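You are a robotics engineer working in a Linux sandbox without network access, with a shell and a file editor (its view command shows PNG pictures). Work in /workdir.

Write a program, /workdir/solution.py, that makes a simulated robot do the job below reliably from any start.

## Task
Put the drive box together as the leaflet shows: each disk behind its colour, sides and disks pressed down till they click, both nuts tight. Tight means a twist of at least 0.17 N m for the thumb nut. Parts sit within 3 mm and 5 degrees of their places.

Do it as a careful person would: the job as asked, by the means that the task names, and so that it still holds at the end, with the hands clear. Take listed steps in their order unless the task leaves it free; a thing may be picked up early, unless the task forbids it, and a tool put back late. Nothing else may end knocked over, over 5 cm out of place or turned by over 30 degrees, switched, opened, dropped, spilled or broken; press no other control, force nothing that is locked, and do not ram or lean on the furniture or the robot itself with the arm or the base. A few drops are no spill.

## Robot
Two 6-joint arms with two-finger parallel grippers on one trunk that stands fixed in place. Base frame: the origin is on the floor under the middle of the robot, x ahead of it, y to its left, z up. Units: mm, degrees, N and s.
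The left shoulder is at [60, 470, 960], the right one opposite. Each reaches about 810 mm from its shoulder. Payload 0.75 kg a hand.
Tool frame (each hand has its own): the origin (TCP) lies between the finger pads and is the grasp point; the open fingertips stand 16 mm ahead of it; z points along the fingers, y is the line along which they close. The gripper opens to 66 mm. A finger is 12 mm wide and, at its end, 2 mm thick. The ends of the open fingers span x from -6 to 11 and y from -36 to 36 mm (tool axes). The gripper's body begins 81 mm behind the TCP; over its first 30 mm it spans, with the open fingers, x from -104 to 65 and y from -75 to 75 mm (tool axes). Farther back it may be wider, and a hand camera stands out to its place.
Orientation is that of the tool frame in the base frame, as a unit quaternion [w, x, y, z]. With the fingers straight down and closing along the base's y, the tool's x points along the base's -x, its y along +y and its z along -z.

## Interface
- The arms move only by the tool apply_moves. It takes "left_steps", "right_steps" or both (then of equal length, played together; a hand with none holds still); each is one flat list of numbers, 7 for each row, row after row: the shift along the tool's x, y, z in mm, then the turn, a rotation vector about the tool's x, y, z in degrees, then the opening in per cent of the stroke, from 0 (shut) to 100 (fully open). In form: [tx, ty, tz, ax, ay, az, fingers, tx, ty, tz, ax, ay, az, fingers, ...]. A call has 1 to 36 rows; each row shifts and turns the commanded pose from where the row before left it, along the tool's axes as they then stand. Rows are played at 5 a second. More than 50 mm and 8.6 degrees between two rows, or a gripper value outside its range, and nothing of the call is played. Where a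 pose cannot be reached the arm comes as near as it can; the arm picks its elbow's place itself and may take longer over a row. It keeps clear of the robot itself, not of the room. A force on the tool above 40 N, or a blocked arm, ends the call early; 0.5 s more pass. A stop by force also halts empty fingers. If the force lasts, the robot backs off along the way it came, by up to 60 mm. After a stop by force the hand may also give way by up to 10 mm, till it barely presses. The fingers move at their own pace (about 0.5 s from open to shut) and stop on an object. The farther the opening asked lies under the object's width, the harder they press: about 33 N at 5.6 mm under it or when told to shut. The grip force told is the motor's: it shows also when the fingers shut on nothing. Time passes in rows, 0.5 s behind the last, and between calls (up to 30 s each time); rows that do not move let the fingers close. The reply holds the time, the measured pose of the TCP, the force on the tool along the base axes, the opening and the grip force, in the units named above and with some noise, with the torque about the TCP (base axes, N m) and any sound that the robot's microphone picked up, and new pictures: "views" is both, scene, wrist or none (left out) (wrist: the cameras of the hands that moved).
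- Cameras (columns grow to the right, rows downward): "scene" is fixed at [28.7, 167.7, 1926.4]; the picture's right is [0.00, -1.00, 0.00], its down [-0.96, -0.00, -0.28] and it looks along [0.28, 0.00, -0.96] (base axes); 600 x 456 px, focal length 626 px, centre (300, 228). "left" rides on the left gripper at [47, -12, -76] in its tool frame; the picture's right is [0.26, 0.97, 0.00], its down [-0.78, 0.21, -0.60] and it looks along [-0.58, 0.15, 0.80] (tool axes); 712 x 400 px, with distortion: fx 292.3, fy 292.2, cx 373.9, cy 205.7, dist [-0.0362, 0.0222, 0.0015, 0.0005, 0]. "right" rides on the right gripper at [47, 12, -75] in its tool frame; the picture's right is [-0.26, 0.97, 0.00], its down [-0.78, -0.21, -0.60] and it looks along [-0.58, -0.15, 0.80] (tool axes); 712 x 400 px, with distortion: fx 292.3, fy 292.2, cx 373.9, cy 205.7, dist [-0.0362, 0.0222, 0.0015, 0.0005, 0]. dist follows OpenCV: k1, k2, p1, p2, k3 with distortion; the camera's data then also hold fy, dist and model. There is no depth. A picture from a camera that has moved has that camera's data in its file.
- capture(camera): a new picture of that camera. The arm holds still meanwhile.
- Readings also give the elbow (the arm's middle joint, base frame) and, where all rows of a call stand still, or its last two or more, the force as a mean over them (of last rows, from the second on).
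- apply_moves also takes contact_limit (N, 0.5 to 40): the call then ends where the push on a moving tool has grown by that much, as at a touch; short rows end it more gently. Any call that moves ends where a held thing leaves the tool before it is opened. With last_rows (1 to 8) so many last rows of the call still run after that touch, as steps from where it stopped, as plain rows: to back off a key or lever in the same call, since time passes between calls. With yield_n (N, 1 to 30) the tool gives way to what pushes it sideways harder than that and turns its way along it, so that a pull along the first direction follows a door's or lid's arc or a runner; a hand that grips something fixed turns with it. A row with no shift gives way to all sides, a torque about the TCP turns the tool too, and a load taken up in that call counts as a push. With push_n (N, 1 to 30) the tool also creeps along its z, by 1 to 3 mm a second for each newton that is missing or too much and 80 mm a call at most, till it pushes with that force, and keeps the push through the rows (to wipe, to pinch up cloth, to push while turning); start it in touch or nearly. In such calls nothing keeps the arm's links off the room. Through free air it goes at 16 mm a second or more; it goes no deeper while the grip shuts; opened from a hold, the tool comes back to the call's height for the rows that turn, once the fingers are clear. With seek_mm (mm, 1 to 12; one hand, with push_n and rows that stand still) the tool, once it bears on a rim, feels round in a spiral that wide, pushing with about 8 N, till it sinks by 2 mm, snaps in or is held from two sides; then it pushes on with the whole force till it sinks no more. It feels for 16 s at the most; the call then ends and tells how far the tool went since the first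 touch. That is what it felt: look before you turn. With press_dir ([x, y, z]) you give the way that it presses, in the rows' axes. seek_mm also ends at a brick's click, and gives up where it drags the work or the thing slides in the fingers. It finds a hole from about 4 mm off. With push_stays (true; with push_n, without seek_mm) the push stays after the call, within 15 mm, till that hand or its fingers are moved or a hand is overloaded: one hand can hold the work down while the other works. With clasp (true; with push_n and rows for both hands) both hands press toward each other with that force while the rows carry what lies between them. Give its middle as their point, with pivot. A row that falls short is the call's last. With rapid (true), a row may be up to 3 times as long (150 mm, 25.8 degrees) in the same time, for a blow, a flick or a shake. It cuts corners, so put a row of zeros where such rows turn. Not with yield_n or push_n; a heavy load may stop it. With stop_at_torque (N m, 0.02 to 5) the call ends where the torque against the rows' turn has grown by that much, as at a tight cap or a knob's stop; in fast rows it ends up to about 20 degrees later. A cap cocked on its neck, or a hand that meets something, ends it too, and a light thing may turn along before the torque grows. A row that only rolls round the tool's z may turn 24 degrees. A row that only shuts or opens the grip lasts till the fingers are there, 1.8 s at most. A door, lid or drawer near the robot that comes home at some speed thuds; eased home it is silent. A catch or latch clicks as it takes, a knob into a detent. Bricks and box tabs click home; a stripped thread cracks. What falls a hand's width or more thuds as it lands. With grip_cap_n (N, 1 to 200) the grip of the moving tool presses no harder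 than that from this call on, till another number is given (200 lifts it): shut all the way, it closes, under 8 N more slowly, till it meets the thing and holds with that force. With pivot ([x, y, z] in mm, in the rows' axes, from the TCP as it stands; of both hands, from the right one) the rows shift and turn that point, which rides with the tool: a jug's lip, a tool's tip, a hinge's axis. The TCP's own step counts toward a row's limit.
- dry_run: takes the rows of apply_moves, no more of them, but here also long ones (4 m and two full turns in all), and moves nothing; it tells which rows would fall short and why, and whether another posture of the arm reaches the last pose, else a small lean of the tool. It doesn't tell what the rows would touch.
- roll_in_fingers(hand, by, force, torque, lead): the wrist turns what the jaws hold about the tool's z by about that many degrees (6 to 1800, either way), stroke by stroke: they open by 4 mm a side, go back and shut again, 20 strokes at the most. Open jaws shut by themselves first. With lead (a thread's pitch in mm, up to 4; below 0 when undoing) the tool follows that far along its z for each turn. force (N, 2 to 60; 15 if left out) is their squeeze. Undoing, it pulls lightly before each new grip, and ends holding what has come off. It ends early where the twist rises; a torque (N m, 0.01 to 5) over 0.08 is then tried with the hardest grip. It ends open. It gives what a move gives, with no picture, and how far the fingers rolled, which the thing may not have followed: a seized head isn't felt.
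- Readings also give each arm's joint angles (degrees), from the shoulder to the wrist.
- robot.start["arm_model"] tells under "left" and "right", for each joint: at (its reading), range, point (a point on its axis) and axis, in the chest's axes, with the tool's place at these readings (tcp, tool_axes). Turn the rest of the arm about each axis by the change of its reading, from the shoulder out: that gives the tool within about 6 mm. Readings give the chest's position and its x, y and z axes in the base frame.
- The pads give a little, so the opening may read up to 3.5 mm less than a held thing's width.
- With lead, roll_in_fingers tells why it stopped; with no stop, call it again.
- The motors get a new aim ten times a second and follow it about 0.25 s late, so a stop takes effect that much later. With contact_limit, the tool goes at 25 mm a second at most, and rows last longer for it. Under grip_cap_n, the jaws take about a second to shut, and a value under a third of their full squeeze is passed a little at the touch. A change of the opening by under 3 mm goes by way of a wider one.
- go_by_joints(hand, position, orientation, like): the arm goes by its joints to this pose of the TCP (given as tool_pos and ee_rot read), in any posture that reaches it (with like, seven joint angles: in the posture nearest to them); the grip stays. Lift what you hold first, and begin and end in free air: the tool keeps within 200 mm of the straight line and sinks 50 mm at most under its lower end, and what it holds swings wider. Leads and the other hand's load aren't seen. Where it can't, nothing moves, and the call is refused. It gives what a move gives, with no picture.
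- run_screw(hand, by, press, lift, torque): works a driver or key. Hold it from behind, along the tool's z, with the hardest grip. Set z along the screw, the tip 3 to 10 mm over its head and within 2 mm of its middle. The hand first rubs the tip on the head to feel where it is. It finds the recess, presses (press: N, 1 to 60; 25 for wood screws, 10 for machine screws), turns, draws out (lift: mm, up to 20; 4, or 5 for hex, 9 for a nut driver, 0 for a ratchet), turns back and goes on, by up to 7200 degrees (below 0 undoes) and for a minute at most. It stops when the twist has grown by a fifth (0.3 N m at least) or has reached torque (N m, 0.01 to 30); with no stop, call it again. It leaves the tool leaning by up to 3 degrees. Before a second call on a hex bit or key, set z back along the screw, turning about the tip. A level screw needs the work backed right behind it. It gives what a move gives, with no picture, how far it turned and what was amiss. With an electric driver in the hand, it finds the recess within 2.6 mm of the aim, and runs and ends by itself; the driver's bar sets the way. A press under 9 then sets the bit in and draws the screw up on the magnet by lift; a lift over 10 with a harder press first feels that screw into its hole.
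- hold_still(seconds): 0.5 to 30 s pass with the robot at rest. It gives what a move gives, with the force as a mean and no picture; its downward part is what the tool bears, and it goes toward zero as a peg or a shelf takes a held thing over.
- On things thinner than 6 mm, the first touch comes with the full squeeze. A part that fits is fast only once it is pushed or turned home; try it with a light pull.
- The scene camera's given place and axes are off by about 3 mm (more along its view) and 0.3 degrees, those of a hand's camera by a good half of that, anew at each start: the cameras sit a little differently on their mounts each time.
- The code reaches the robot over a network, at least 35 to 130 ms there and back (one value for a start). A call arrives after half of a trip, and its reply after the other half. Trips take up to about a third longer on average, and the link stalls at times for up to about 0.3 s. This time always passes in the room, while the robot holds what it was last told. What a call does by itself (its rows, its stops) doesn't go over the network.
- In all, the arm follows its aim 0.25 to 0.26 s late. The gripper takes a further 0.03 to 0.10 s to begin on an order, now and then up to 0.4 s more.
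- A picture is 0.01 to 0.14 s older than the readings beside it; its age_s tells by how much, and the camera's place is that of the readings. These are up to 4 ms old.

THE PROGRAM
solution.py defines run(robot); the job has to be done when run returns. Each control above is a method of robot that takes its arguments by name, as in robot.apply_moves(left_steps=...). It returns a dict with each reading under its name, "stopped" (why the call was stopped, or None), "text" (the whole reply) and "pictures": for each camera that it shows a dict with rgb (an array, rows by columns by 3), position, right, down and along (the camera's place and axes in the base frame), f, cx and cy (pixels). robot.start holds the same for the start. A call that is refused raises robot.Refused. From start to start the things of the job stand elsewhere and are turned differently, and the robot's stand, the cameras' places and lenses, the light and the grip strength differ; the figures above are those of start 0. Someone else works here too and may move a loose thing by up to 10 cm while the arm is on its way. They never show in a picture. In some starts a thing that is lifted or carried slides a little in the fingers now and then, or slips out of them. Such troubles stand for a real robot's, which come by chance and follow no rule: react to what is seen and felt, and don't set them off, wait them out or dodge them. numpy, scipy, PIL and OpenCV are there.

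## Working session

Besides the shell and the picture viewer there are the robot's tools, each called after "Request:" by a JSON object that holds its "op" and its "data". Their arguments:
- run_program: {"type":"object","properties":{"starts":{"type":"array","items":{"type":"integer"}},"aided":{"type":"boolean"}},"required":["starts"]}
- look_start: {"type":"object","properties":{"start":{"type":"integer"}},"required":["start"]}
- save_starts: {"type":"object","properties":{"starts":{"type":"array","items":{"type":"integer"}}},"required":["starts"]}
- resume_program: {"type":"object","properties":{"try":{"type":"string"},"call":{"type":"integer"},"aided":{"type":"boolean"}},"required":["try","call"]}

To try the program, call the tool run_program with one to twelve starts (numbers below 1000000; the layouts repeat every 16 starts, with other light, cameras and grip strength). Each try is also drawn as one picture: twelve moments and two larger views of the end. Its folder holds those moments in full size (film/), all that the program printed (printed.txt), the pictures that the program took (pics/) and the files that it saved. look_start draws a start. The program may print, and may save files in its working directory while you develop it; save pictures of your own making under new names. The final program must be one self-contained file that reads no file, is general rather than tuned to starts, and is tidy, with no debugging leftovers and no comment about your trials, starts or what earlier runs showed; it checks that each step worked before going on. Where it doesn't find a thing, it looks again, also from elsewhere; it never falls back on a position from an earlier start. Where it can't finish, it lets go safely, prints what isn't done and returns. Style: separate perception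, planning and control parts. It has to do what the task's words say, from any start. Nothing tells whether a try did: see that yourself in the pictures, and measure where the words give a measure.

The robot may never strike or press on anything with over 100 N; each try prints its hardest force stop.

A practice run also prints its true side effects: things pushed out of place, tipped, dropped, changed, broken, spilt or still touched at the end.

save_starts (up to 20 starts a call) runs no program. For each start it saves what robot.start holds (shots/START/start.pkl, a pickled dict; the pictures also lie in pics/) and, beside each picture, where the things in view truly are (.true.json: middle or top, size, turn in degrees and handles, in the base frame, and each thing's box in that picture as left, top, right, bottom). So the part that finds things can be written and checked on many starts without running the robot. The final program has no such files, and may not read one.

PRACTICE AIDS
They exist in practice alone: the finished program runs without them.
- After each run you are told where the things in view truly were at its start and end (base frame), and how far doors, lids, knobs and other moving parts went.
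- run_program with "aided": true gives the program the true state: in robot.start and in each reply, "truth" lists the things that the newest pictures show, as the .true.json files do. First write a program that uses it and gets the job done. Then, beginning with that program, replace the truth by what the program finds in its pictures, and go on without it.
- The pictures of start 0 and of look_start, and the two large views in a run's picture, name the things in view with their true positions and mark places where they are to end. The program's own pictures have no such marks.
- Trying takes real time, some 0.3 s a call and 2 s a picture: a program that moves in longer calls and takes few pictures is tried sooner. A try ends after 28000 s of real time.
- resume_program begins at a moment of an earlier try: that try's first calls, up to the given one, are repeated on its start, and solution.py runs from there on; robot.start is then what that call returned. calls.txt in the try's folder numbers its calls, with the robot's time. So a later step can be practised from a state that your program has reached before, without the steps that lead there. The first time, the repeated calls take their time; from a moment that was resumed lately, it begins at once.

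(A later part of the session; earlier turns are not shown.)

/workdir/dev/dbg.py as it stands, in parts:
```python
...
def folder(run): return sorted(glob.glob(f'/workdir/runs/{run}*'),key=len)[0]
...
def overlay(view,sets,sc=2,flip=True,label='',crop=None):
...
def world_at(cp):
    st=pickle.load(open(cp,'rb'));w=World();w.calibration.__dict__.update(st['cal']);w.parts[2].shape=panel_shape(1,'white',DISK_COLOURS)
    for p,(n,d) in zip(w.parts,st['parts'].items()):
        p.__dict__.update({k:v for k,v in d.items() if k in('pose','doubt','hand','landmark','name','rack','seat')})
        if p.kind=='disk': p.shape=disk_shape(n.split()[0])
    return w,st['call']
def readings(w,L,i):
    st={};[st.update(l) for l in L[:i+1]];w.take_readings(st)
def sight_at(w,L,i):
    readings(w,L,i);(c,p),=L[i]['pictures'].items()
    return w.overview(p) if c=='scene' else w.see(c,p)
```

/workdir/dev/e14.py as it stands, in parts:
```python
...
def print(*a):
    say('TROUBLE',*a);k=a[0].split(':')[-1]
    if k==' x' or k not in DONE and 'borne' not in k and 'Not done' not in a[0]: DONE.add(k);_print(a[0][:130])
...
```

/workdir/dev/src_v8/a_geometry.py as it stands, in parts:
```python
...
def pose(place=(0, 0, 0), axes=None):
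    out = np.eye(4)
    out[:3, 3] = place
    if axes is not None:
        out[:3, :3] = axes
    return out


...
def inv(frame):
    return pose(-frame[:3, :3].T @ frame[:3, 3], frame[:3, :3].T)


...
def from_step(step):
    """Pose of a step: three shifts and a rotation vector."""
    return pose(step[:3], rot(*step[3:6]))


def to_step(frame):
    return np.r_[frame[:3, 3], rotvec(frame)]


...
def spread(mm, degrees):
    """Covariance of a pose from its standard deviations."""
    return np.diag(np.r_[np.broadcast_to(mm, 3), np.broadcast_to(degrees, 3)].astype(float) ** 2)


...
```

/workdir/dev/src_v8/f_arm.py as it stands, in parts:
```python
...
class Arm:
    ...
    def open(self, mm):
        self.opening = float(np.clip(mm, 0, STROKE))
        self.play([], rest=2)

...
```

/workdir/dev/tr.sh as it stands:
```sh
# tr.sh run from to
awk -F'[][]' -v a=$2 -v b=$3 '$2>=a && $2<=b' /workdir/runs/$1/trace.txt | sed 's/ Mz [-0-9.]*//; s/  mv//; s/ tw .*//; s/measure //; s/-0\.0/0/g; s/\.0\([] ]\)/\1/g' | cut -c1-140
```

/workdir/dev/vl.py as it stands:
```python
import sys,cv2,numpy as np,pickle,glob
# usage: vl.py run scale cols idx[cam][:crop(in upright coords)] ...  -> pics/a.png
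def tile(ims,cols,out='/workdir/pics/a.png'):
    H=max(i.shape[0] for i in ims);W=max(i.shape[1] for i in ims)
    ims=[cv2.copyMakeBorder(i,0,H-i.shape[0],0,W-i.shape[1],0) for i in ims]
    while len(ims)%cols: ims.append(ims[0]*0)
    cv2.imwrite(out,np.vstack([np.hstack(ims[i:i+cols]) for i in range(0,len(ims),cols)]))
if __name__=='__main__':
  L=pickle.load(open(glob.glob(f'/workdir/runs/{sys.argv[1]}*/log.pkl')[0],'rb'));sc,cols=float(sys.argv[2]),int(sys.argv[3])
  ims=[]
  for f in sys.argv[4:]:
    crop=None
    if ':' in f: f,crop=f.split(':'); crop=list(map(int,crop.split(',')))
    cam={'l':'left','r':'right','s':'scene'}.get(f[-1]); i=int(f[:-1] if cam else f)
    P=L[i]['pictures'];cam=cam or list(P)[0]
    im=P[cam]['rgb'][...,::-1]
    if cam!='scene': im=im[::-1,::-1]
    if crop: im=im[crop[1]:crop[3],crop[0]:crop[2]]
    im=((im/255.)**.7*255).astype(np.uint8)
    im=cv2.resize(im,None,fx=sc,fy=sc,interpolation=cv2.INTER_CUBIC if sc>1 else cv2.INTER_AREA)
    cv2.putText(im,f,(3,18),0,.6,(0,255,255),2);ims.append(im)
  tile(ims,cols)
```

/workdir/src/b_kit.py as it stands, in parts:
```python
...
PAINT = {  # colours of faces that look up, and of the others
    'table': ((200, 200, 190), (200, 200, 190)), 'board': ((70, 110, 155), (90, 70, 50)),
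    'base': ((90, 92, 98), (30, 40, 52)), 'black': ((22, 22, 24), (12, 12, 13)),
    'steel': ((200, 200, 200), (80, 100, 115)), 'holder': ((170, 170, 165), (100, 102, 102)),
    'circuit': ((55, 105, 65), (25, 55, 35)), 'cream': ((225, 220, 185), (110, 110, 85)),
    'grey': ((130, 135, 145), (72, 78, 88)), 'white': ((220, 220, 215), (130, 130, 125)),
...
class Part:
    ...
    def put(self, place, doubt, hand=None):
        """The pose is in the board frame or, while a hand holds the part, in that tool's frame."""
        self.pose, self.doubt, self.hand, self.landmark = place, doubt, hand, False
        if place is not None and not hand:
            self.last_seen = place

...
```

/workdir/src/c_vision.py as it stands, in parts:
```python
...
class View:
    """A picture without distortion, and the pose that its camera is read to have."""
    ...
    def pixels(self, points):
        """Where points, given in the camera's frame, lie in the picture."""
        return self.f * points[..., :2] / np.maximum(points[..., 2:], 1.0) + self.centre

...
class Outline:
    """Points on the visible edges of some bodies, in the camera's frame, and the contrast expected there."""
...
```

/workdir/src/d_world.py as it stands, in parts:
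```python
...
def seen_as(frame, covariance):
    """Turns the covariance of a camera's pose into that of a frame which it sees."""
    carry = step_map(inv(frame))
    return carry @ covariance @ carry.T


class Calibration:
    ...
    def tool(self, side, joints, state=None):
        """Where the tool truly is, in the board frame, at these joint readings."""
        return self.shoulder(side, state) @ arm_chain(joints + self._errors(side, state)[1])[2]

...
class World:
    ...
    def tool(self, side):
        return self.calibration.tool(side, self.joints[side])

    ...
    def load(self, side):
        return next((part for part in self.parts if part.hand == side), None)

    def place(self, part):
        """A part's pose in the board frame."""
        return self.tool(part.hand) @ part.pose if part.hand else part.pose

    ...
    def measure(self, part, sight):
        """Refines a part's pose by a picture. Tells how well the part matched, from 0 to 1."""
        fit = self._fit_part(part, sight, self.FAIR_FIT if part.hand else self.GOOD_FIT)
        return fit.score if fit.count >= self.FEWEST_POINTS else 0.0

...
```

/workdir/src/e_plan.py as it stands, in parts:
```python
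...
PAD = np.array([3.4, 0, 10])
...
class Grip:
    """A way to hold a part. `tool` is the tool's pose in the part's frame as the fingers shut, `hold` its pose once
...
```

Request:
{"op": "run_program", "data": {"starts": [701,708,711], "aided": true}}

```text
start 701: the program ran to its end; ended at 1483 s after 793 calls; force stops 0; side effects: none; picture: runs/045_start701/film.png
truly, at the start (base frame, mm): backplane board middle [350.0, 225.0, 764.0], turned -90.0 degrees; fan cassette middle [430.0, -61.0, 802.0], turned -90.0 degrees; dust filter middle [430.0, -1.0, 802.0], turned -90.0 degrees; controller card middle [430.0, 53.0, 802.0], turned -90.0 degrees; drive box lid middle [455.0, 590.0, 760.0], turned 56.0 degrees; front side panel middle [465.0, 427.0, 807.0], turned 0.0 degrees; rear side panel middle [465.0, 378.0, 807.0], turned 0.0 degrees; red disk drive middle [550.0, -19.0, 805.0], turned -90.0 degrees; yellow disk drive middle [550.0, 65.0, 805.0], turned -90.0 degrees; green disk drive middle [550.0, -61.0, 805.0], turned -90.0 degrees; blue disk drive middle [550.0, 23.0, 805.0], turned -90.0 degrees; thumb nut middle [325.0, 66.0, 760.0], turned 6.0 degrees; thumb nut middle [340.0, -20.0, 760.0], turned -90.0 degrees; drive box base middle [470.0, 225.0, 821.0], turned -90.0 degrees; blue job board middle [455.0, 225.0, 762.0], turned -90.0 degrees; blue staff t-shirt middle [677.0, -265.0, 784.0], its own corners (two of the hem, then the upper outer ends) [[583.0, -273.0, 743.0], [687.0, -247.0, 742.0], [596.0, -394.0, 752.0], [608.0, -206.0, 741.0]], the middle of its top edge [787.0, -297.0, 745.0], 12% lying open
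truly, at the end (base frame, mm): drive box lid middle [470.0, 225.0, 887.0], turned -90.0 degrees; front side panel middle [435.0, 225.0, 821.0], turned -90.0 degrees; thumb nut middle [470.0, 325.0, 887.0], turned -8.0 degrees; thumb nut middle [470.0, 125.0, 887.0], turned -117.0 degrees; drive box base middle [470.0, 225.0, 821.0], turned -90.0 degrees; blue job board middle [455.0, 225.0, 762.0], turned -90.0 degrees
The left nut has borne a twist read as 0.29 N m.
The right nut has borne a twist read as 0.30 N m.
The drive box is put together.

start 708: the program ran to its end; ended at 1474 s after 844 calls; force stops 1, the hardest at 40 N; side effects: none; picture: runs/045_start708/film.png
truly, at the start (base frame, mm): backplane board middle [350.0, 125.0, 764.0], turned -90.0 degrees; fan cassette middle [430.0, -161.0, 802.0], turned -90.0 degrees; dust filter middle [430.0, -101.0, 802.0], turned -90.0 degrees; controller card middle [430.0, -47.0, 802.0], turned -90.0 degrees; drive box lid middle [455.0, 495.0, 760.0], turned -77.0 degrees; front side panel middle [465.0, 327.0, 807.0], turned 0.0 degrees; rear side panel middle [465.0, 278.0, 807.0], turned 0.0 degrees; red disk drive middle [550.0, -119.0, 805.0], turned -90.0 degrees; yellow disk drive middle [550.0, -35.0, 805.0], turned -90.0 degrees; green disk drive middle [550.0, -161.0, 805.0], turned -90.0 degrees; blue disk drive middle [550.0, -77.0, 805.0], turned -90.0 degrees; thumb nut middle [340.0, -50.0, 760.0], turned -90.0 degrees; thumb nut middle [340.0, -120.0, 760.0], turned -90.0 degrees; drive box base middle [470.0, 125.0, 821.0], turned -90.0 degrees; blue job board middle [455.0, 125.0, 762.0], turned -90.0 degrees
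truly, at the end (base frame, mm): fan cassette middle [461.0, 49.0, 824.0], turned -92.0 degrees; drive box lid middle [465.0, 125.0, 887.0], turned -92.0 degrees; front side panel middle [429.0, 126.0, 821.0], turned -92.0 degrees; rear side panel middle [499.0, 124.0, 821.0], turned -92.0 degrees; thumb nut middle [468.0, 225.0, 887.0], turned -94.0 degrees; thumb nut middle [460.0, 25.0, 887.0], turned -110.0 degrees
The left nut has borne a twist read as 0.31 N m.
right nut, try 1: the left arm was stopped: stopped in row 8 (left hand): the force on the tool passed its limit at 40 N (the readings are from after the stop); the commanded pose is now the measured one
The right nut has borne a twist read as 0.28 N m.
The drive box is put together.

start 711: the program ran to its end; ended at 2008 s after 1275 calls; force stops 0; side effects: none; picture: runs/045_start711/film.png
truly, at the start (base frame, mm): backplane board middle [350.0, 125.0, 764.0], turned -90.0 degrees; fan cassette middle [430.0, -161.0, 802.0], turned -90.0 degrees; dust filter middle [430.0, -101.0, 802.0], turned -90.0 degrees; controller card middle [430.0, -47.0, 802.0], turned -90.0 degrees; drive box lid middle [440.0, 428.0, 762.0], turned 5.0 degrees; front side panel middle [465.0, 327.0, 807.0], turned 0.0 degrees; rear side panel middle [465.0, 278.0, 807.0], turned 0.0 degrees; red disk drive middle [550.0, -119.0, 805.0], turned -90.0 degrees; yellow disk drive middle [550.0, -35.0, 805.0], turned -90.0 degrees; green disk drive middle [550.0, -161.0, 805.0], turned -90.0 degrees; blue disk drive middle [550.0, -77.0, 805.0], turned -90.0 degrees; thumb nut middle [352.0, -43.0, 760.0], turned 175.0 degrees; thumb nut middle [340.0, -120.0, 760.0], turned -90.0 degrees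; drive box base middle [470.0, 125.0, 821.0], turned -90.0 degrees; blue job board middle [455.0, 125.0, 762.0], turned -90.0 degrees
truly, at the end (base frame, mm): drive box lid middle [469.0, 123.0, 887.0], turned -90.0 degrees; front side panel middle [433.0, 124.0, 821.0], turned -90.0 degrees; thumb nut middle [469.0, 224.0, 887.0], turned 147.0 degrees; thumb nut middle [468.0, 24.0, 887.0], turned -117.0 degrees
rear panel, try 1: the left arm was stopped: stopped in row 11 (left hand): the held thing left the tool; the commanded pose is now the measured one
The left nut has borne a twist read as 0.30 N m.
right nut, try 1: the right nut does not go in
right nut, try 2: the right nut does not go in
right nut, try 3: the right nut does not go in
right nut, try 4: the right nut does not go in
The right nut has borne a twist read as 0.29 N m.
The drive box is put together.
```

```bash
cd /workdir; grep -n "TROUBLE\|CHECKPOINT\|STOPPED\|NOTE" runs/045_start708/trace.txt | cut -c1-170 | tail -22; grep -n "TROUBLE\|CHECKPOINT\|NOTE" runs/045_start711/trace.txt | cut -c1-170 | tail -12
```

```text
130:[124] CHECKPOINT front panel in 208.2 [472.32 123.46 752.05   0.09]
185:[173] CHECKPOINT red disk in 293.8 [472.7  124.69 752.    -0.02]
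234:[214] CHECKPOINT yellow disk in 363.1 [472.58 124.64 752.08  -0.07]
286:[258] CHECKPOINT green disk in 433.8 [472.63 124.52 752.17  -0.05]
359:[325] CHECKPOINT blue disk in 549.0 [472.72 124.6  752.15  -0.02]
406:[368] CHECKPOINT controller in 615.6 [472.41 124.43 752.16   0.04]
456:[411] CHECKPOINT filter in 688.9 [472.39 124.66 752.13  -0.03]
507:[455] CHECKPOINT fan in 768.3 [472.48 124.31 752.13   0.01]
545:[490] CHECKPOINT lid in 826.8 [472.58 124.28 752.17   0.03]
641:[590] STOPPED stopped in row 32 (left hand): the torque grew by the amount asked; the commanded pose is now the measured one
656:[603] TROUBLE The left nut has borne a twist read as 0.31 N m.
668:[614] CHECKPOINT left nut in 1103.8 [472.2  124.55 752.12   0.11]
675:[621] STOPPED stopped in row 8 (left hand): the force on the tool passed its limit at 40 N (the readings are from after the stop); the commanded pose is now the measu
677:[621] TROUBLE right nut try 1: the left arm was stopped: stopped in row 8 (left hand): the force on the tool passed its limit at 40 N (the readings are from after the
682:[626] NOTE anchor [0.0 0.1 -0.6 -0.0 1.2 0.1]
773:[704] NOTE anchor [-0.0 0.7 -1.4 0.1 0.8 0.0]
814:[750] NOTE anchor [0.0 0.7 -1.3 0.0 0.7 0.1]
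877:[822] STOPPED stopped in row 6 (left hand): the torque grew by the amount asked; the commanded pose is now the measured one
888:[831] TROUBLE The right nut has borne a twist read as 0.28 N m.
891:[834] NOTE anchor [0.2 -0.3 -0.1 -0.4 -0.2 1.2]
901:[842] CHECKPOINT right nut in 1468.1 [466.37 124.84 752.14  -2.11]
902:[842] TROUBLE The drive box is put together.
460:[414] CHECKPOINT filter in 713.4 [466.58 124.01 752.58  -0.1 ]
515:[462] CHECKPOINT fan in 800.5 [466.72 123.58 752.47  -0.04]
554:[496] CHECKPOINT lid in 858.2 [466.48 123.51 752.5   -0.06]
689:[633] TROUBLE The left nut has borne a twist read as 0.30 N m.
701:[644] CHECKPOINT left nut in 1179.5 [466.82 123.72 752.41   0.09]
829:[746] TROUBLE right nut try 1: the right nut does not go in
964:[854] TROUBLE right nut try 2: the right nut does not go in
1097:[960] TROUBLE right nut try 3: the right nut does not go in
1211:[1047] TROUBLE right nut try 4: the right nut does not go in
1431:[1262] TROUBLE The right nut has borne a twist read as 0.29 N m.
1443:[1273] CHECKPOINT right nut in 2002.5 [464.16 123.31 752.41  -0.3 ]
1444:[1273] TROUBLE The drive box is put together.
```

```bash
cd /workdir; sh dev/tr.sh 045_start708 612 645; echo; sh dev/tr.sh 045_start711 644 690
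```

```text
[612] see left 0.9 [0.1 0.2 0.1]
[612] dbg TypeError("'NoneType' object is not subscriptable")
[612] dbg TypeError("'NoneType' object is not subscriptable")
[613] l tip [-86.3 -13.8 214.3] w 66 F [-4 6 -2]
[614] see left 0.9 [0 0.1 0.1]
[614] left nut l 614 0 733 step [0 0 0 0 0 0] off [0 0 0 0 0 0] ([0 0 -0.5] 0)
[614] CHECKPOINT left nut in 1103.8 [472.2  124.55 752.12   0.11]
[615] l tip [-134.7 -233.2 51.7] w 66 F [-6 12 1]
[617] see left 0 [0 0 0]
[617] right nut l 617 0.96 72 step [-1.2 0.2 -0.8 0 0 0.1] off [18.5 -194 -128 0 0 -17.2] ([0.3 -0.1 0.5] 0)
[618] l tip [-133.6 -237.2 29.2] w 38 F [-6 12 2]
[619] l tip [-129.7 -246 2.5] w 38 F [-6 14 2]
[620] l tip [-129.3 -245.7 2.5] w 21.2 F [-7 14 2]
[621] STOPPED stopped in row 8 (left hand): the force on the tool passed its limit at 40 N (the readings are from after the stop); the comma
[621] l [13.2 -195.1 -117.4 0.1 1.9 -17.2] w 21.2 F [0 1 0]
[621] TROUBLE right nut try 1: the left arm was stopped: stopped in row 8 (left hand): the force on the tool passed its limit at 40 N (the r
[622] l [13.5 -195.2 -117.5 0.1 1.8 -17.2] w 21.2 F [-1 1 0]
[623] l [12.5 -195.6 -74.2 0.1 2.3 -17.3] w 21.2 F [1 -3 -4]
[624] r tip [-166.2 -595 263.7] w 66 F [0 0 0]
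[625] l [-1.7 0.3 38.9 0.4 0.5 -0.3] w 21.2 F [9 -11 0]
[626] NOTE anchor [0 0.1 -0.6 0 1.2 0.1]
[627] r tip [-58.3 -190.2 199.7] w 66 F [-4 -3 1]
[628] see right 0.83 [-0.1 -2.4 -0.2]
[629] see left 0.76 [-0.9 0.5 -0.2]
[629] right nut r 628 0 17 step [0 0 0 0 0 0] off [-1.5 1.4 43.8 0.4 0.8 -0.1] ([1 -0.9 -0.3] 0)
[629] right nut l 629 0.95 41 step [-0.4 0 -0.1 0 -0.7 0] off [-2 1.4 43.7 0.4 0.2 -0.2] ([1.3 -1.3 -0.2] 0)
[630] l [0.1 0.5 20.2 0.1 0.2 0] w 21.2 F [1 0 2]
[631] see right 0.79 [0 -0.4 -0.1]
[632] see left 0.84 [-0.3 0.1 -0.1]
[632] right nut r 631 0 15 step [0 0 0 0 0 0] off [0.5 0.7 20.4 0 0.2 0] ([1.2 -1 -0.9] 0)
[632] right nut l 632 0.93 40 step [0 0 0.1 0 -0.1 0] off [0.5 0.7 20.4 0.1 0.2 0] ([1.2 -1.1 -1] 0)
[633] l [-0.5 0.4 12.5 0 0.1 0.1] w 21.2 F [7 -7 1]
[634] l [0.2 -0.1 14.1 0 0 0.1] w 21.2 F [-4 5 -2]
[635] l [1 -0.4 10.3 0 -0.6 0.1] w 21.2 F [-2 1 9]
[636] l [-1.2 -0.2 14.8 0 0.2 0] w 21.2 F [-3 3 -2]
[637] see right 0.77 [-0.1 0 0.1]
[638] see left 0.73 [-0.1 0 -0.1]
[638] right nut r 637 0 15 step [0 0 0 0 0 0] off [-1.2 -0.2 15 0 0.2 0] ([0.9 -0.7 -0.5] 0)
[638] right nut l 638 0.95 39 step [0 0 0 0 0.1 0] off [-1.1 -0.2 15 0 0.3 0] ([0.9 -0.6 -0.5] 0)
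[639] l [-1.1 -0.2 11.6 0.1 0.2 -0.1] w 21.2 F [2 -1 4]
[640] l [0.1 -0.3 11.7 0 -0.1 -0.1] w 21.2 F [0 -1 0]
[641] l [1 -0.2 10.4 0 -0.4 -0.1] w 21.2 F [-2 2 8]
[642] l [0.4 -0.4 18.4 0 -0.1 -0.1] w 21.2 F [2 -2 -5]
[643] see right 0.77 [-0.1 -0.1 0]
[644] see left 0.85 [-0.1 0.1 -0.2]
[644] right nut r 643 0 16 step [0 0 0 0 0 0] off [0.5 -0.3 18.6 0 -0.1 -0.1] ([0.9 -0.4 -0.2] 1)
[644] right nut l 644 1 40 step [0 0 0 0 0 0] off [0.5 -0.3 18.6 0 -0.1 -0.1] ([0.9 -0.4 -0.2] 1)
[645] l [0.5 0.2 11.9 0 0.3 -0.2] w 21.2 F [-2 1 2]

[644] see left 0.86 [0.1 0.1 0]
[644] left nut l 644 0 710 step [0 0 0 0 0 0] off [0 0 0 0 0 0] ([-1 0 -0.5] 0)
[644] CHECKPOINT left nut in 1179.5 [466.82 123.72 752.41   0.09]
[645] l tip [-137.4 -233.8 50.5] w 66.1 F [-4 11 0]
[647] see left 0 [0 0 0]
[647] right nut l 647 0.95 71 step [-0.9 0.5 -0.5 0.3 -0.1 0] off [19.1 -193.9 -127.7 0.2 -0.2 -17.3] ([0.5 -0.3 0.2] 0)
[648] l tip [-134.1 -237.9 30.1] w 38.1 F [-6 11 2]
[649] l tip [-130.4 -246.1 3.6] w 38.1 F [-5 13 3]
[650] l tip [-129.3 -246.1 3.2] w 21.3 F [-6 14 1]
[651] l [20.4 -194.6 -75 0.2 -0.3 -17.5] w 21.3 F [0 -2 -5]
[652] l [0 1.1 47.3 0 -0.2 0] w 21.3 F [10 -11 0]
[654] r tip [-56.5 -189.8 199.5] w 66.1 F [-4 -5 0]
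[655] see right 0.85 [-0.3 0.2 0.1]
[656] see left 0.76 [-0.1 0.1 -0.1]
[656] right nut r 655 0 18 step [0 0 0 0 0 0] off [-0.6 1.2 48.6 0 -0.3 -0.1] ([0.5 -0.3 -0.1] 0)
[656] right nut l 656 1 40 step [-0.5 -0.1 -0.3 -0.3 0.6 0] off [-1.1 1.1 48.3 -0.3 0.3 -0.2] ([0.8 -0.6 0.2] 0)
[657] l [0.8 -0.2 20.3 -0.1 0.1 -0.2] w 21.3 F [0 0 2]
[658] see right 0.86 [-0.1 0 0]
[659] see left 0.79 [0.4 0 -0.6]
[659] right nut r 658 0 13 step [0 0 0 0 0 0] off [0.2 -0.2 20.7 -0.1 0.1 -0.2] ([1 -0.8 -0.2] 0)
[659] right nut l 659 0.95 40 step [-0.1 0 0.1 -0.1 0 0] off [0.1 -0.2 20.8 -0.2 0.2 -0.2] ([1.1 -0.8 -0.3] 0)
[660] l [0.4 1.2 12.9 0.1 -0.2 0.4] w 21.3 F [2 -2 2]
[661] l [-0.2 -1 12.8 0.3 -0.1 0.3] w 21.3 F [0 -1 -1]
[662] l [-1.1 -1 12.7 0.3 0.1 0.4] w 21.3 F [-3 3 -3]
[663] l [0 0.1 13.1 0.2 -0.1 0.4] w 21.3 F [0 -1 0]
[664] l [1.8 -0.8 10 0 -0.7 -0.2] w 21.3 F [0 0 8]
[665] l [-0.3 -0.1 16.2 0 0.1 0] w 21.3 F [1 0 -4]
[666] see right 0.85 [-0.1 -0.1 0]
[667] see left 0.79 [0.2 -0.1 -0.4]
[667] right nut r 666 0 14 step [0 0 0 0 0 0] off [-0.6 -0.2 16.6 0 0.1 0] ([0.5 -0.3 -1.1] 0)
[667] right nut l 667 0.93 41 step [0.3 0 -0.1 0 -0.2 0] off [-0.4 -0.2 16.4 -0.1 -0.1 0] ([0.4 -0.2 0] 0)
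[668] l [0.3 -0.2 14.9 -0.1 -0.2 0] w 21.3 F [-1 1 2]
[669] l [0.3 -0.3 13.2 0 -0.3 0] w 21.3 F [1 -2 3]
[670] l [1.3 0.1 10.3 0 -0.6 -0.1] w 21.3 F [0 -1 8]
[671] l [-0.2 -0.1 16.7 0 0 0] w 21.3 F [-3 4 -3]
[672] see right 0.88 [-0.1 -0.1 0]
[673] see left 0.76 [0 0.1 -0.2]
[673] right nut r 672 0 14 step [0 0 0 0 0 0] off [-0.2 0 17 0 0.1 0] ([1.1 -1.2 -0.5] 0)
[673] right nut l 673 1 39 step [0.2 0 -0.1 0 -0.1 0] off [0 0 16.8 0 -0.1 0] ([1 -1 -0.4] 0)
[674] l [-1.1 0.5 11.6 0.1 0.2 0] w 21.3 F [-4 4 0]
[675] l [-0.9 0.4 11.8 0.1 0.2 0] w 21.3 F [-3 3 -3]
[676] l [-0.6 0.3 12.1 0.1 0.1 0] w 21.3 F [-3 3 -2]
[677] l [-0.2 0.2 12.5 0 0.1 0] w 21.3 F [-3 4 -3]
[678] l [-0.2 1 12.5 0 0 0] w 21.3 F [-1 1 -1]
[679] l [-0.1 1 12.7 0 0 0] w 21.3 F [-4 3 -2]
[680] l [2.1 1 10.6 0.1 -0.7 -0.1] w 21.3 F [0 0 7]
[681] l [-0.3 0.7 16.8 0 0 0] w 21.3 F [2 -3 -4]
[682] see right 0.83 [0 -0.1 0]
[683] see left 0.74 [-0.1 -0.1 -0.2]
[683] right nut r 682 0 14 step [0 0 0 0 0 0] off [-0.2 0.6 16.9 0 0 0] ([0.7 -0.6 -0.5] 0)
[683] right nut l 683 0.97 39 step [-0.1 0 0.1 -0.1 0.1 0] off [-0.4 0.6 17 0 0.1 0] ([0.8 -0.7 -0.5] 0)
[684] l [-0.7 -0.6 10.7 0 0.1 0.1] w 21.3 F [-4 6 0]
[685] l [-0.1 -0.2 12.4 0.2 -0.1 0.1] w 21.3 F [5 -4 -3]
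[686] l [3.1 -0.5 10.6 0.1 -0.8 -0.2] w 21.3 F [-4 3 7]
[687] l [-0.3 -0.4 16.5 0 0.1 0.2] w 21.3 F [1 -1 -4]
[688] see right 0.86 [0 -0.1 0]
[689] see left 0.75 [0.1 0 -0.1]
[689] right nut r 688 0 16 step [0 0 0 0 0 0] off [-0.3 -0.4 16.6 0 0.1 0.2] ([0.5 -1 -1.1] 0)
[689] right nut l 689 0.97 39 step [0 0 0 0 0.1 0] off [-0.4 -0.4 16.6 0 0.2 0.2] ([0.5 -1 -1.1] 0)
[690] l [-0.1 -0.9 13.6 -0.1 -0.1 -0.1] w 21.3 F [-3 3 -1]
```

```bash
cd /workdir; cat dev/ent.py | head -40; cat dev/all.py | head -40; ls runs | sed 's/_start.*//' | uniq -c | tr '\n' ' '; du -sh runs; ls runs/*/trace.txt | wc -l; df -h /workdir | tail -1
```

```text
# ent.py prefix: entries (hover -> first descent)
import glob,sys,re
import numpy as np
for d in sorted(glob.glob(f'/workdir/runs/{sys.argv[1]}*')):
    out=[];prev=None;k=0;n=0
    for l in open(d+'/trace.txt'):
        if 'CHECKPOINT' in l: k+=1;out.append('|');prev=None;n=0
        m=re.match(r'\[(\d+)\]  mv . \[(.*?)\] w ([\d.]+) F \[(.*?)\]',l)
        if not m or k>12: continue
        s=np.array(m[2].split(),float);rim=[5,8,8,101,101,101,101,102,102,102,13,10,10][k]
        if abs(s[:2]).max()<6 and rim<s[2]<rim+7: n+=1
        if prev is not None and abs(prev[:2]).max()<4 and rim+.5<prev[2]<rim+7 and s[2]<rim+.5 and s[2]<prev[2]-2:
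            out.append(f'{n}:{s[0]:.0f},{s[1]:.0f},{s[2]-rim:.0f}f{m[4].split()[2]}'.replace('-0','0'));n=0
        prev=s
    print(d.split('start')[-1],' '.join(out))
import glob
for f in sorted(glob.glob('/workdir/src/[a-z]_*.py'))+['/workdir/dev/dbg.py']: exec(compile(open(f).read(),f,'exec'))
      1 002       1 003       1 004       1 005       1 006       3 007       1 008       1 009       5 010       4 011       1 012       1 013       1 014       1 015       1 016       1 017       8 018       2 021      12 022      12 023      12 024       8 025      10 026       1 027      10 028       1 029       5 030       3 031       1 032       1 033       1 034       2 035      10 036       8 037       1 038       1 039       1 040       1 041      10 042       1 043      12 044       3 045 14G	runs
140
/dev/vda        252G   16G   66G  20% /
```

```bash
cd /workdir; cat dev/mock.py; sh dev/tr.sh 045_start711 1040 1100 | grep -v "see \|nut r"
```

```text
# kinematic mock: perfect arms, no vision; reports planning failures and the least clearance
exec(open('/workdir/dev/all.py').read())
class R: start={};Refused=KeyError
STAT=dict(rows=0,calls=0,low=[],turn=0)
def _play(self,aims,rest=0,**o):
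    W=self.world;STAT['calls']+=1;STAT['rows']+=len(aims)+rest
    room=Room(W,self.side,ignore=CUR[0])
    W.width[self.side]=self.opening if self.opening else (W.width[self.side] if W.load(self.side) else GW[0])
    for q in aims:
        if slack(q)<-3: STAT['low'].append(('LIMIT',self.side,q.round()))
        c=room.clearance(q,W.width[self.side])
        if c<1.9: STAT['low'].append((self.side,round(c,1),[f'{f.name}:{f.lineno}' for f in __import__('traceback').extract_stack() if 'g_sk' in f.filename or 'h_job' in f.filename][-2:]))
        W.joints[self.side]=q
    self.aim=W.joints[self.side]
CUR=[None];GW=[0.]
Arm.play=_play;Arm.give=lambda s,j:np.zeros(6);Arm.lag=lambda s,j,x:np.zeros(6);Arm.learn=Arm.anchor=lambda s:None
def _push(s,tool,n,*a,**k): s.link.clicks+=bool(n and CUR[0].latches);s.play([s.joints_at(tool)])
Arm.push=_push
def _tw(s): STAT['turn']+=1;return .3*(STAT['turn']%12>3)
Arm.twist=_tw
_sh=Arm.shut_on
def sh(arm,part,grip,*a,**k): GW[0]=grip.width-1;_sh(arm,part,grip,*a,**k);GW[0]=grip.width-1 if part.kind=='nut' else 0
Arm.shut_on=sh
Link.picture=lambda s,c:None;World.glance=World.see=lambda s,*a:Sight(a[0],None,None,1.);World.measure=lambda s,*a:1.;World.see_fingers=lambda *a:True
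World.overview=lambda s,*a:Sight('scene',None,None,1.)
name_colours=lambda sight,pts:DISK_COLOURS if pts[0][1]>0 else ('yellow','blue','red','green')
LOOSE={}
World.guesses=lambda s,p,x:[(2,LOOSE[p.name])]
def _spot(s,p,x): p.put(LOOSE[p.name],p.doubt);return True
World.spot=_spot
def _tr(W,r):
    for s in SIDES: W.joints[s]=parked(s);W.width[s]=66
World.take_readings=_tr
def crew(bx,by):
    c=Fitter(R);W=c.world;W.calibration.set_board(shift(bx,by,752));World.find_board=lambda *a:True
    for s in SIDES: W.joints[s]=parked(s);W.width[s]=66
    return c
def layout(k):
    import json
    T=json.load(open(glob.glob(f'/workdir/shots/{k}/pics/*scene.true.json')[0]));T=T if isinstance(T,list) else T.get('things',T)
    b=np.array([t for t in T if t['name']=='drive box base'][0]['centre'][:2]+[752])
    for n,t in zip(('left nut','right nut'),[t for t in T if 'nut' in t['name']]): LOOSE[n]=pose((t['centre']-b)*(1,1,0))
    for t in T:
        if 'lid' in t['name']: LOOSE['lid']=pose((t['centre']-b)-(0,0,10),rot(z=t['yaw']+90))
    return crew(*b[:2])
[1040] l [-0.8 0.3 13 0 0 0.1] w 21.3 F [0 0 -1]
[1041] l [2.1 0.3 11.3 0 -0.9 0] w 21.3 F [-1 0 7]
[1042] l [0 0.7 16.2 0.1 0 0.1] w 21.3 F [-2 4 -3]
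[1044] right nut l 1044 0.95 39 step [0 0 0 0 0.1 0] off [0 0.7 16.2 0.1 0.2 0.1] ([1.5 -1.5 -1.7] 1)
[1045] l [1.6 -1.3 14.2 0 -0.2 0.1] w 21.3 F [0 -1 2]
[1046] l [0.8 -0.9 14.1 0 0 0.1] w 21.3 F [2 -2 -2]
[1047] l [3.5 -0.7 11.2 0 -0.9 0] w 21.3 F [1 -2 8]
[1047] TROUBLE right nut try 4: the right nut does not go in
[1048] l [3.7 -0.7 11.2 0 -0.9 0] w 21.3 F [1 -1 8]
[1049] l [3.3 -1 23.6 0 -1 0.1] w 21.3 F [1 -2 -3]
[1050] r tip [-58.6 -190.2 207.2] w 66.1 F [0 0 0]
[1051] l [0 -0.7 46.7 0 -0.3 0.1] w 21.3 F [1 -1 -4]
[1052] r tip [-58.2 -189.6 200.2] w 66.1 F [-3 -2 2]
[1054] right nut l 1054 0.98 39 step [0.2 0 -0.1 0 -0.1 0] off [0.6 -0.5 47.4 0 -0.5 0.1] ([1 -1.2 -0.9] 1)
[1055] l [1.7 -0.8 21.1 -0.1 -0.4 -0.2] w 21.3 F [0 0 1]
[1057] right nut l 1057 0.92 39 step [-0.1 0 0.1 0 0 0] off [1.5 -0.7 21 0 -0.4 -0.3] ([1.6 -1.5 -1.6] 1)
[1058] l [1.1 -0.6 14.6 -0.1 -0.4 0.1] w 21.3 F [2 -1 2]
[1059] l [0.9 -0.2 14.3 -0.1 -0.2 0.1] w 21.3 F [1 -2 2]
[1060] l [-0.9 -0.1 13.6 0 0.3 0.1] w 21.3 F [2 -1 0]
[1061] l [-0.6 0.1 14.5 0 0.1 0.1] w 21.3 F [-4 4 -3]
[1062] l [0.8 0.3 15 0 -0.2 0.1] w 21.3 F [-2 3 1]
[1063] l [0.3 0 14.5 -0.1 -0.1 0.1] w 21.3 F [-3 4 1]
[1064] l [2 0.1 11.1 0 -0.8 0] w 21.3 F [-3 2 7]
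[1065] l [-0.4 0 16.7 0 0.1 0.1] w 21.3 F [1 -1 -3]
[1067] right nut l 1067 0.95 39 step [0.2 0 -0.1 0 -0.1 -0.1] off [-0.3 -0.3 16.6 0 0 0] ([1.4 -1.1 -1.1] 1)
[1068] l [0.7 -0.5 12.6 -0.1 -0.4 0] w 21.3 F [1 -1 3]
[1069] l [0.2 -0.4 12.4 0 -0.3 0] w 21.3 F [2 -3 -1]
[1070] l [2.4 -0.6 10.9 -0.1 -1 0] w 21.3 F [-4 4 7]
[1071] l [-0.5 -0.4 14.7 0 0 0.1] w 21.3 F [-1 -1 -2]
[1073] right nut l 1073 1 39 step [-0.1 0 0 0 0.1 0] off [-0.4 -0.3 14.8 0.1 0.1 0] ([1.5 -1.1 -1.3] 1)
[1074] l [0.1 0.7 12.9 0 -0.2 0] w 21.3 F [2 -1 2]
[1075] l [2.8 0.6 11 0 -0.9 0] w 21.3 F [0 0 9]
[1076] l [-0.1 0.7 17.6 -0.1 -0.1 0] w 21.3 F [1 -2 -5]
[1078] right nut l 1078 1 40 step [-0.1 0 0 0 0.1 0] off [-0.2 0.6 17.6 -0.1 0 0] ([1.7 -1.6 -1.1] 1)
[1079] l [-0.2 -0.7 12.9 -0.1 -0.2 0] w 21.3 F [-1 2 3]
[1080] l [1.6 -0.8 11.3 0 -0.7 0] w 21.3 F [-3 3 7]
[1081] l [0.4 -0.7 18.5 -0.1 0 0] w 21.3 F [1 0 -5]
[1083] right nut l 1083 0.98 40 step [-0.2 0 0.1 0 0.1 0] off [0.2 -0.7 18.6 -0.1 0.1 0] ([1.4 -1.4 -1.1] 1)
[1084] l [1 -0.6 15.7 -0.1 -0.3 0] w 21.3 F [3 -4 1]
[1085] l [-0.1 0.2 12.7 0 0.2 0] w 21.3 F [-5 5 0]
[1086] l [2.6 0.2 11.2 0.1 -0.7 0] w 21.3 F [2 -2 11]
[1087] l [0.6 0.5 16.7 0.1 0.1 0] w 21.3 F [2 -2 -3]
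[1089] right nut l 1089 0.95 39 step [0.1 0 0 0 -0.2 0] off [0.6 0.6 16.7 0.1 -0.1 0] ([1.2 -0.9 -1.2] 1)
[1090] l [0.1 0.3 13.1 -0.1 0.1 0.3] w 21.3 F [-2 4 1]
[1091] l [1.2 0 13.1 -0.1 -0.3 0.3] w 21.3 F [2 -2 0]
[1092] l [0.4 0.1 11.4 -0.1 0 0.3] w 21.3 F [8 -10 2]
[1093] l [-1 0 11.8 0 0.3 0.2] w 21.3 F [1 -2 -4]
[1094] l [1.1 0.2 12.6 -0.1 -0.3 0.1] w 21.3 F [5 -6 0]
[1095] l [0.2 0.1 11.9 0.1 -0.1 0] w 21.3 F [3 -3 0]
[1096] l [0.3 0.1 12.1 0 -0.1 0.1] w 21.3 F [2 0 -1]
[1097] l [2.6 -0.2 11.1 0 -0.8 0.1] w 21.3 F [0 0 7]
[1098] l [0 -0.1 17.5 0 0 0.1] w 21.3 F [1 -2 -5]
[1100] right nut l 1100 0.98 40 step [-0.1 0 0 0 0.1 -0.1] off [-0.1 -0.1 17.6 -0.1 0.1 0] ([1.1 -1 -1.1] 1)
```

```bash
cd /workdir; cat dev/dbg.py; cat > dev/nutstat.py <<'E'
import glob,sys,re
import numpy as np
for pre in sys.argv[1:]:
  row=[]
  for d in sorted(glob.glob(f'/workdir/runs/{pre}*/trace.txt')):
    t=open(d).read();o=[]
    m=re.search(r'CHECKPOINT backplane in \S+ \[ *(\S+) +(\S+)',t)
    if not m or 'lid in' not in t: continue
    for n in('left nut','right nut'):
        ms=re.findall(r'measure %s (.) \d+ (\S+) (\d+) step .*? off \[\S+ \S+ (\S+)'%n,t)
        a=[x for x in ms if 12<float(x[3])<25 and x[0]=='l'];b=[x for x in ms if 12<float(x[3])<25 and x[0]=='r' and float(x[1])>0]
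        o.append(f'{len(a)}/{len(b)}')
    row.append(f"{d.split('start')[-1][:-10]}({round(float(m[1])/10)},{round(float(m[2])/25)*25}) "+' '.join(o))
  print(pre,' | '.join(row))
E
python3 dev/nutstat.py 018 022 023 024 025 026 028 035 042 045
```

```text
import pickle,glob,sys,time
sys.path.insert(0,'/workdir/dev')
from vl import tile
import numpy as np,cv2
np.set_printoptions(precision=2,suppress=True,linewidth=200)
def folder(run): return sorted(glob.glob(f'/workdir/runs/{run}*'),key=len)[0]
class Pic(dict):
    def __missing__(s,k):
        if k=='rgb': return cv2.imdecode(s['png'],1)
        raise KeyError(k)
def load(run):
    L=pickle.load(open(folder(run)+'/log.pkl','rb'))
    for l in L:
        for c,p in l.get('pictures',{}).items(): l['pictures'][c]=Pic(p)
    return L
def overlay(view,sets,sc=2,flip=True,label='',crop=None):
    im=((view.rgb[...,::-1]/255.)**.7*255).astype(np.uint8)
    im=cv2.resize(im,None,fx=sc,fy=sc,interpolation=cv2.INTER_CUBIC)
    for pts,found,*col in sets:
        px=(view.pixels(pts)+.5)*sc-.5
        for (u,v),f in zip(px,np.broadcast_to(found,len(px))):
            if abs(u)<1e4 and abs(v)<1e4: cv2.circle(im,(int(u*16),int(v*16)),12 if sc>1.4 else 6,(col[0] if col else (0,255,0)) if f else (0,0,255),-1,cv2.LINE_AA,4)
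    if flip: im=im[::-1,::-1].copy()
    if crop: im=im[int(crop[1]*sc):int(crop[3]*sc),int(crop[0]*sc):int(crop[2]*sc)].copy()
    cv2.putText(im,label,(3,18),0,.6,(0,255,255),2)
    return im
def plot(series,title='',size=(500,260)):
    """series: list of (x,y)"""
    im=np.full((size[1],size[0],3),255,np.uint8);X=np.concatenate([s[0] for s in series]);Y=np.concatenate([s[1] for s in series])
    cols=[(0,0,0),(0,0,255),(0,160,0),(255,0,0),(0,160,220),(200,0,200),(160,160,0),(120,120,120)]
    f=lambda x,y:np.c_[40+(np.array(x)-X.min())/(np.ptp(X)+1e-9)*(size[0]-50),size[1]-15-(np.array(y)-Y.min())/(np.ptp(Y)+1e-9)*(size[1]-35)].astype(np.int32)
    for y in np.linspace(Y.min(),Y.max(),5):
        p=f([X.min()],[y])[0];cv2.line(im,(40,p[1]),(size[0],p[1]),(220,220,220));cv2.putText(im,'%.2f'%y,(0,p[1]+4),0,.35,(0,0,0))
    for (x,y),c in zip(series,cols*9):
        P=f(x,y);cv2.polylines(im,[P],False,c,1,cv2.LINE_AA)
        for p in P: cv2.circle(im,tuple(p),2,c,-1)
    cv2.putText(im,title+'  x %.1f..%.1f'%(X.min(),X.max()),(45,12),0,.4,(0,0,0));return im
def cps(run): return sorted(glob.glob(folder(run)+'/cp_*'),key=lambda s:int(s.split('_')[-1][:-4]))
def world_at(cp):
    st=pickle.load(open(cp,'rb'));w=World();w.calibration.__dict__.update(st['cal']);w.parts[2].shape=panel_shape(1,'white',DISK_COLOURS)
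    for p,(n,d) in zip(w.parts,st['parts'].items()):
        p.__dict__.update({k:v for k,v in d.items() if k in('pose','doubt','hand','landmark','name','rack','seat')})
        if p.kind=='disk': p.shape=disk_shape(n.split()[0])
    return w,st['call']
def readings(w,L,i):
    st={};[st.update(l) for l in L[:i+1]];w.take_readings(st)
def sight_at(w,L,i):
    readings(w,L,i);(c,p),=L[i]['pictures'].items()
    return w.overview(p) if c=='scene' else w.see(c,p)
018 102(42,125) 2/0 1/0 | 104(52,175) 1/1 1/0 | 105(47,175) 3/0 1/0 | 107(37,125) 1/0 1/0 | 108(42,225) 1/1 1/0 | 98(47,125) 1/0 1/0
022 101(53,125) 1/0 2/0 | 109(47,225) 1/0 2/0 | 110(47,125) 1/0 1/0 | 111(47,125) 1/0 1/0 | 112(42,225) 1/0 1/0 | 113(42,125) 1/1 1/0 | 115(47,125) 1/0 1/0 | 119(47,125) 1/0 1/0 | 120(52,175) 1/1 1/0 | 122(47,125) 1/0 1/0
023 
024 400(42,225) 1/0 1/0 | 401(42,125) 1/1 1/0 | 402(47,125) 1/0 1/0 | 404(47,125) 1/0 1/1 | 405(53,125) 1/0 21/0 | 406(42,125) 1/1 1/0 | 408(52,175) 1/1 1/0 | 409(47,175) 1/1 1/0 | 411(37,125) 2/0 1/0 | 412(42,225) 1/0 1/0 | 413(47,225) 1/0 2/0 | 415(47,125) 1/0 1/0
025 
026 500(47,125) 1/0 0/0 | 501(53,125) 1/0 1/0 | 503(47,125) 0/0 1/0 | 504(52,175) 1/1 0/0 | 505(47,175) 1/1 1/0 | 507(37,125) 0/0 0/0 | 509(47,225) 1/0 1/0 | 513(42,125) 0/0 0/0
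028 529(42,125) 2/0 2/0 | 536(52,175) 1/1 1/0 | 540(42,225) 1/0 1/0
035 
042 617(47,175) 1/0 1/0 | 618(47,125) 1/0 1/0 | 620(42,225) 1/0 2/0 | 621(47,225) 1/0 1/0 | 622(47,125) 1/0 2/0 | 625(42,125) 1/1 4/0 | 629(53,125) 1/0 3/0
045 701(47,225) 1/0 1/0 | 708(47,125) 1/0 7/0 | 711(47,125) 2/0 58/0
```

```bash
cd /workdir; cat > dev/t36.py <<'E'
exec(open('/workdir/dev/all.py').read())
ims=[]
for run,calls in (('045_start711',(666,667)),('045_start708',(637,638)),('024_start405',None),('024_start402',None)):
    L=load(run);F=pickle.load(open(folder(run)+'/fits.pkl','rb'))
    if not calls:
        import re
        c=int(re.findall(r'measure right nut r (\d+)',open(folder(run)+'/trace.txt').read())[-1]);calls=(c,c+1)
    for c in calls:
        f=[f for f in F if f['call']==c];(cam,p),=L[c]['pictures'].items();v=View(p)
        u,w=v.pixels(f[-1]['points']).mean(0);sc=4 if cam=='right' else 2
        im=overlay(v,[(x['points'],x['found']) for x in f],sc,flip=False)
        ims.append(cv2.getRectSubPix(im,(400,400),(float(u*sc),float(w*sc)))[::-1,::-1])
cv2.imwrite('/tmp/a.png',np.vstack([np.hstack(ims[0::2]),np.hstack(ims[1::2])]))
E
python3 dev/t36.py
```

```text
(no output)
```

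View /tmp/a.png

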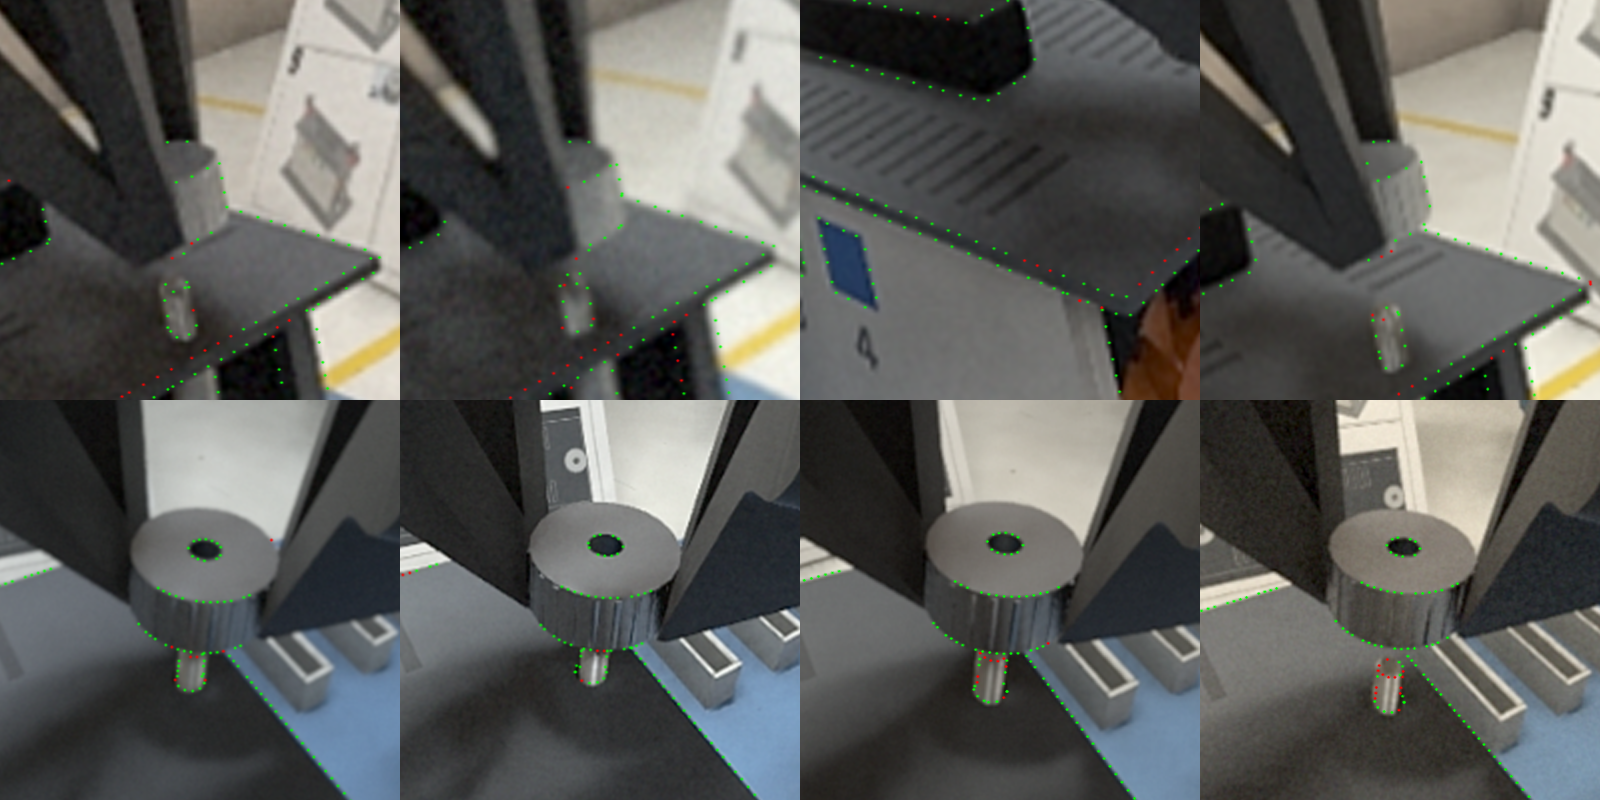

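```bash
cd /workdir; cat > dev/t37.py <<'E'
exec(open('/workdir/dev/all.py').read())
import re,copy
cases=[]
for pre in ('018','022','024','026','028','042','045'):
  for d in sorted(glob.glob(f'/workdir/runs/{pre}*/trace.txt')):
    t=open(d).read();run=d.split('/')[-2]
    if 'right nut in' not in t or not glob.glob(folder(run)+'/log.pkl'): continue
    L=load(run)
    for n,prev in(('left nut','lid'),('right nut','left nut')):
        a=int(re.search(r'\[(\d+)\] CHECKPOINT %s in'%prev,t)[1]);b=int(re.search(r'\[(\d+)\] CHECKPOINT %s in'%n,t)[1])
        mv=[(int(c),s,np.array(v.split(),float)) for c,s,v in re.findall(r'\[(\d+)\]  mv (.) \[(.*?)\]',t) if a<int(c)<b]
        ms=[(int(c),s) for s,c in re.findall(r'measure %s (.) (\d+)'%n,t) if mv and mv[0][0]<int(c)<mv[-1][0]]
        if not mv or any(s!='l' for _,s,_ in mv) or f'{n} try 1: x' in t or [s for _,s in ms[:4]]!=list('rlrl'): continue
        try:
            w,_=world_at(f'{folder(run)}/cp_{a}.pkl');w2,_=world_at(f'{folder(run)}/cp_{b}.pkl')
            p=[p for p in w.parts if p.name==n][0];p.seat=[q for q in w2.parts if q.name==n][0].seat;p.pose=None
            for i in range(a+1,mv[0][0]):
                if L[i].get('pictures'): sight_at(w,L,i)
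            readings(w,L,mv[0][0]);held=inv(w.tool('left'))@p.seat@from_step(mv[0][2])
            p.put(held,seen_as(pose(-PAD)@held,Grip.doubt),'left');S=[]
            for c,_ in ms[:4]:
                s=sight_at(w,L,c);S.append((s,dict(w.joints),dict(w.width),w.calibration.state.copy()))
            readings(w,L,mv[-1][0]);cases.append((run,n,w,p,S,dict(w.joints),len(ms)//2-1))
        except Exception as e: print(run,repr(e))
print(len(cases))
def ev(label):
    E=[]
    for run,n,w,p,S,J,k in cases:
        P,D=p.pose,p.doubt;used=0
        for i,(s,j,wd,st) in enumerate(S):
            w.joints,w.width,w.calibration.state=j,wd,st
            if i%2==0:
                down=np.r_[-w.tool('left')[2,:3]*(1,0,1),0,0,0]
                p.doubt=p.doubt+seen_as(pose(-PAD)@p.pose,spread((1.2,.05,1.2),(.2,3,.2))+16*np.outer(down,down))
            r=w.measure(p,s);used+=i%2==0 and r>.42
        w.joints=J;E.append([*to_step(inv(p.seat)@w.place(p))[[0,1,4]],used,n[0]=='r',k]);p.pose,p.doubt=P,D
    E=np.array(E)
    for r in(0,1):
        e=E[E[:,4]==r];print(label,'LR'[r],'mean',e[:,:4].mean(0),'sd',e[:,:3].std(0),'max',abs(e[:,:2]).max(0),'hard',e[e[:,5]>3][:,0])
    return E
ev('now')
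OI=Outline.__init__
for paint in(190,165):
  PAINT['nut']=((paint,paint,paint-2),PAINT['nut'][1])
  for sp in(4,2):
    OI.__defaults__=((),sp);ev(f'{paint} {sp}')
E
time python3 dev/t37.py
```

```text
Traceback (most recent call last):
  File "/workdir/dev/t37.py", line 10, in <module>
    a=int(re.search(r'\[(\d+)\] CHECKPOINT %s in'%prev,t)[1]);b=int(re.search(r'\[(\d+)\] CHECKPOINT %s in'%n,t)[1])
                                                                    ~~~~~~~~~~~~~~~~~~~~~~~~~~~~~~~~~~~~~~~~~~~~^^^
TypeError: 'NoneType' object is not subscriptable

real	1m51.536s
user	2m25.574s
sys	0m3.830s
```

```bash
cd /workdir; sed -i "s/if 'right nut in' not in t/if 'CHECKPOINT right nut in' not in t/" dev/t37.py; sed -i "s/^print(len(cases))/print(len(cases));pickle.dump(cases,open('\/tmp\/nutcases.pkl','wb'))/" dev/t37.py; time python3 dev/t37.py
```

```text
Traceback (most recent call last):
  File "/workdir/dev/t37.py", line 10, in <module>
    a=int(re.search(r'\[(\d+)\] CHECKPOINT %s in'%prev,t)[1]);b=int(re.search(r'\[(\d+)\] CHECKPOINT %s in'%n,t)[1])
                                                                    ~~~~~~~~~~~~~~~~~~~~~~~~~~~~~~~~~~~~~~~~~~~~^^^
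TypeError: 'NoneType' object is not subscriptable

real	1m40.312s
user	2m15.213s
sys	0m3.045s
```

```bash
cd /workdir; sed -i "s/if 'CHECKPOINT right nut in' not in t/if any(f'CHECKPOINT {x} in' not in t for x in('lid','left nut','right nut'))/" dev/t37.py; time python3 dev/t37.py
```

```text
bash: 12821 Killed                     python3 dev/t37.py

real	3m57.227s
user	3m25.914s
sys	0m31.396s
```

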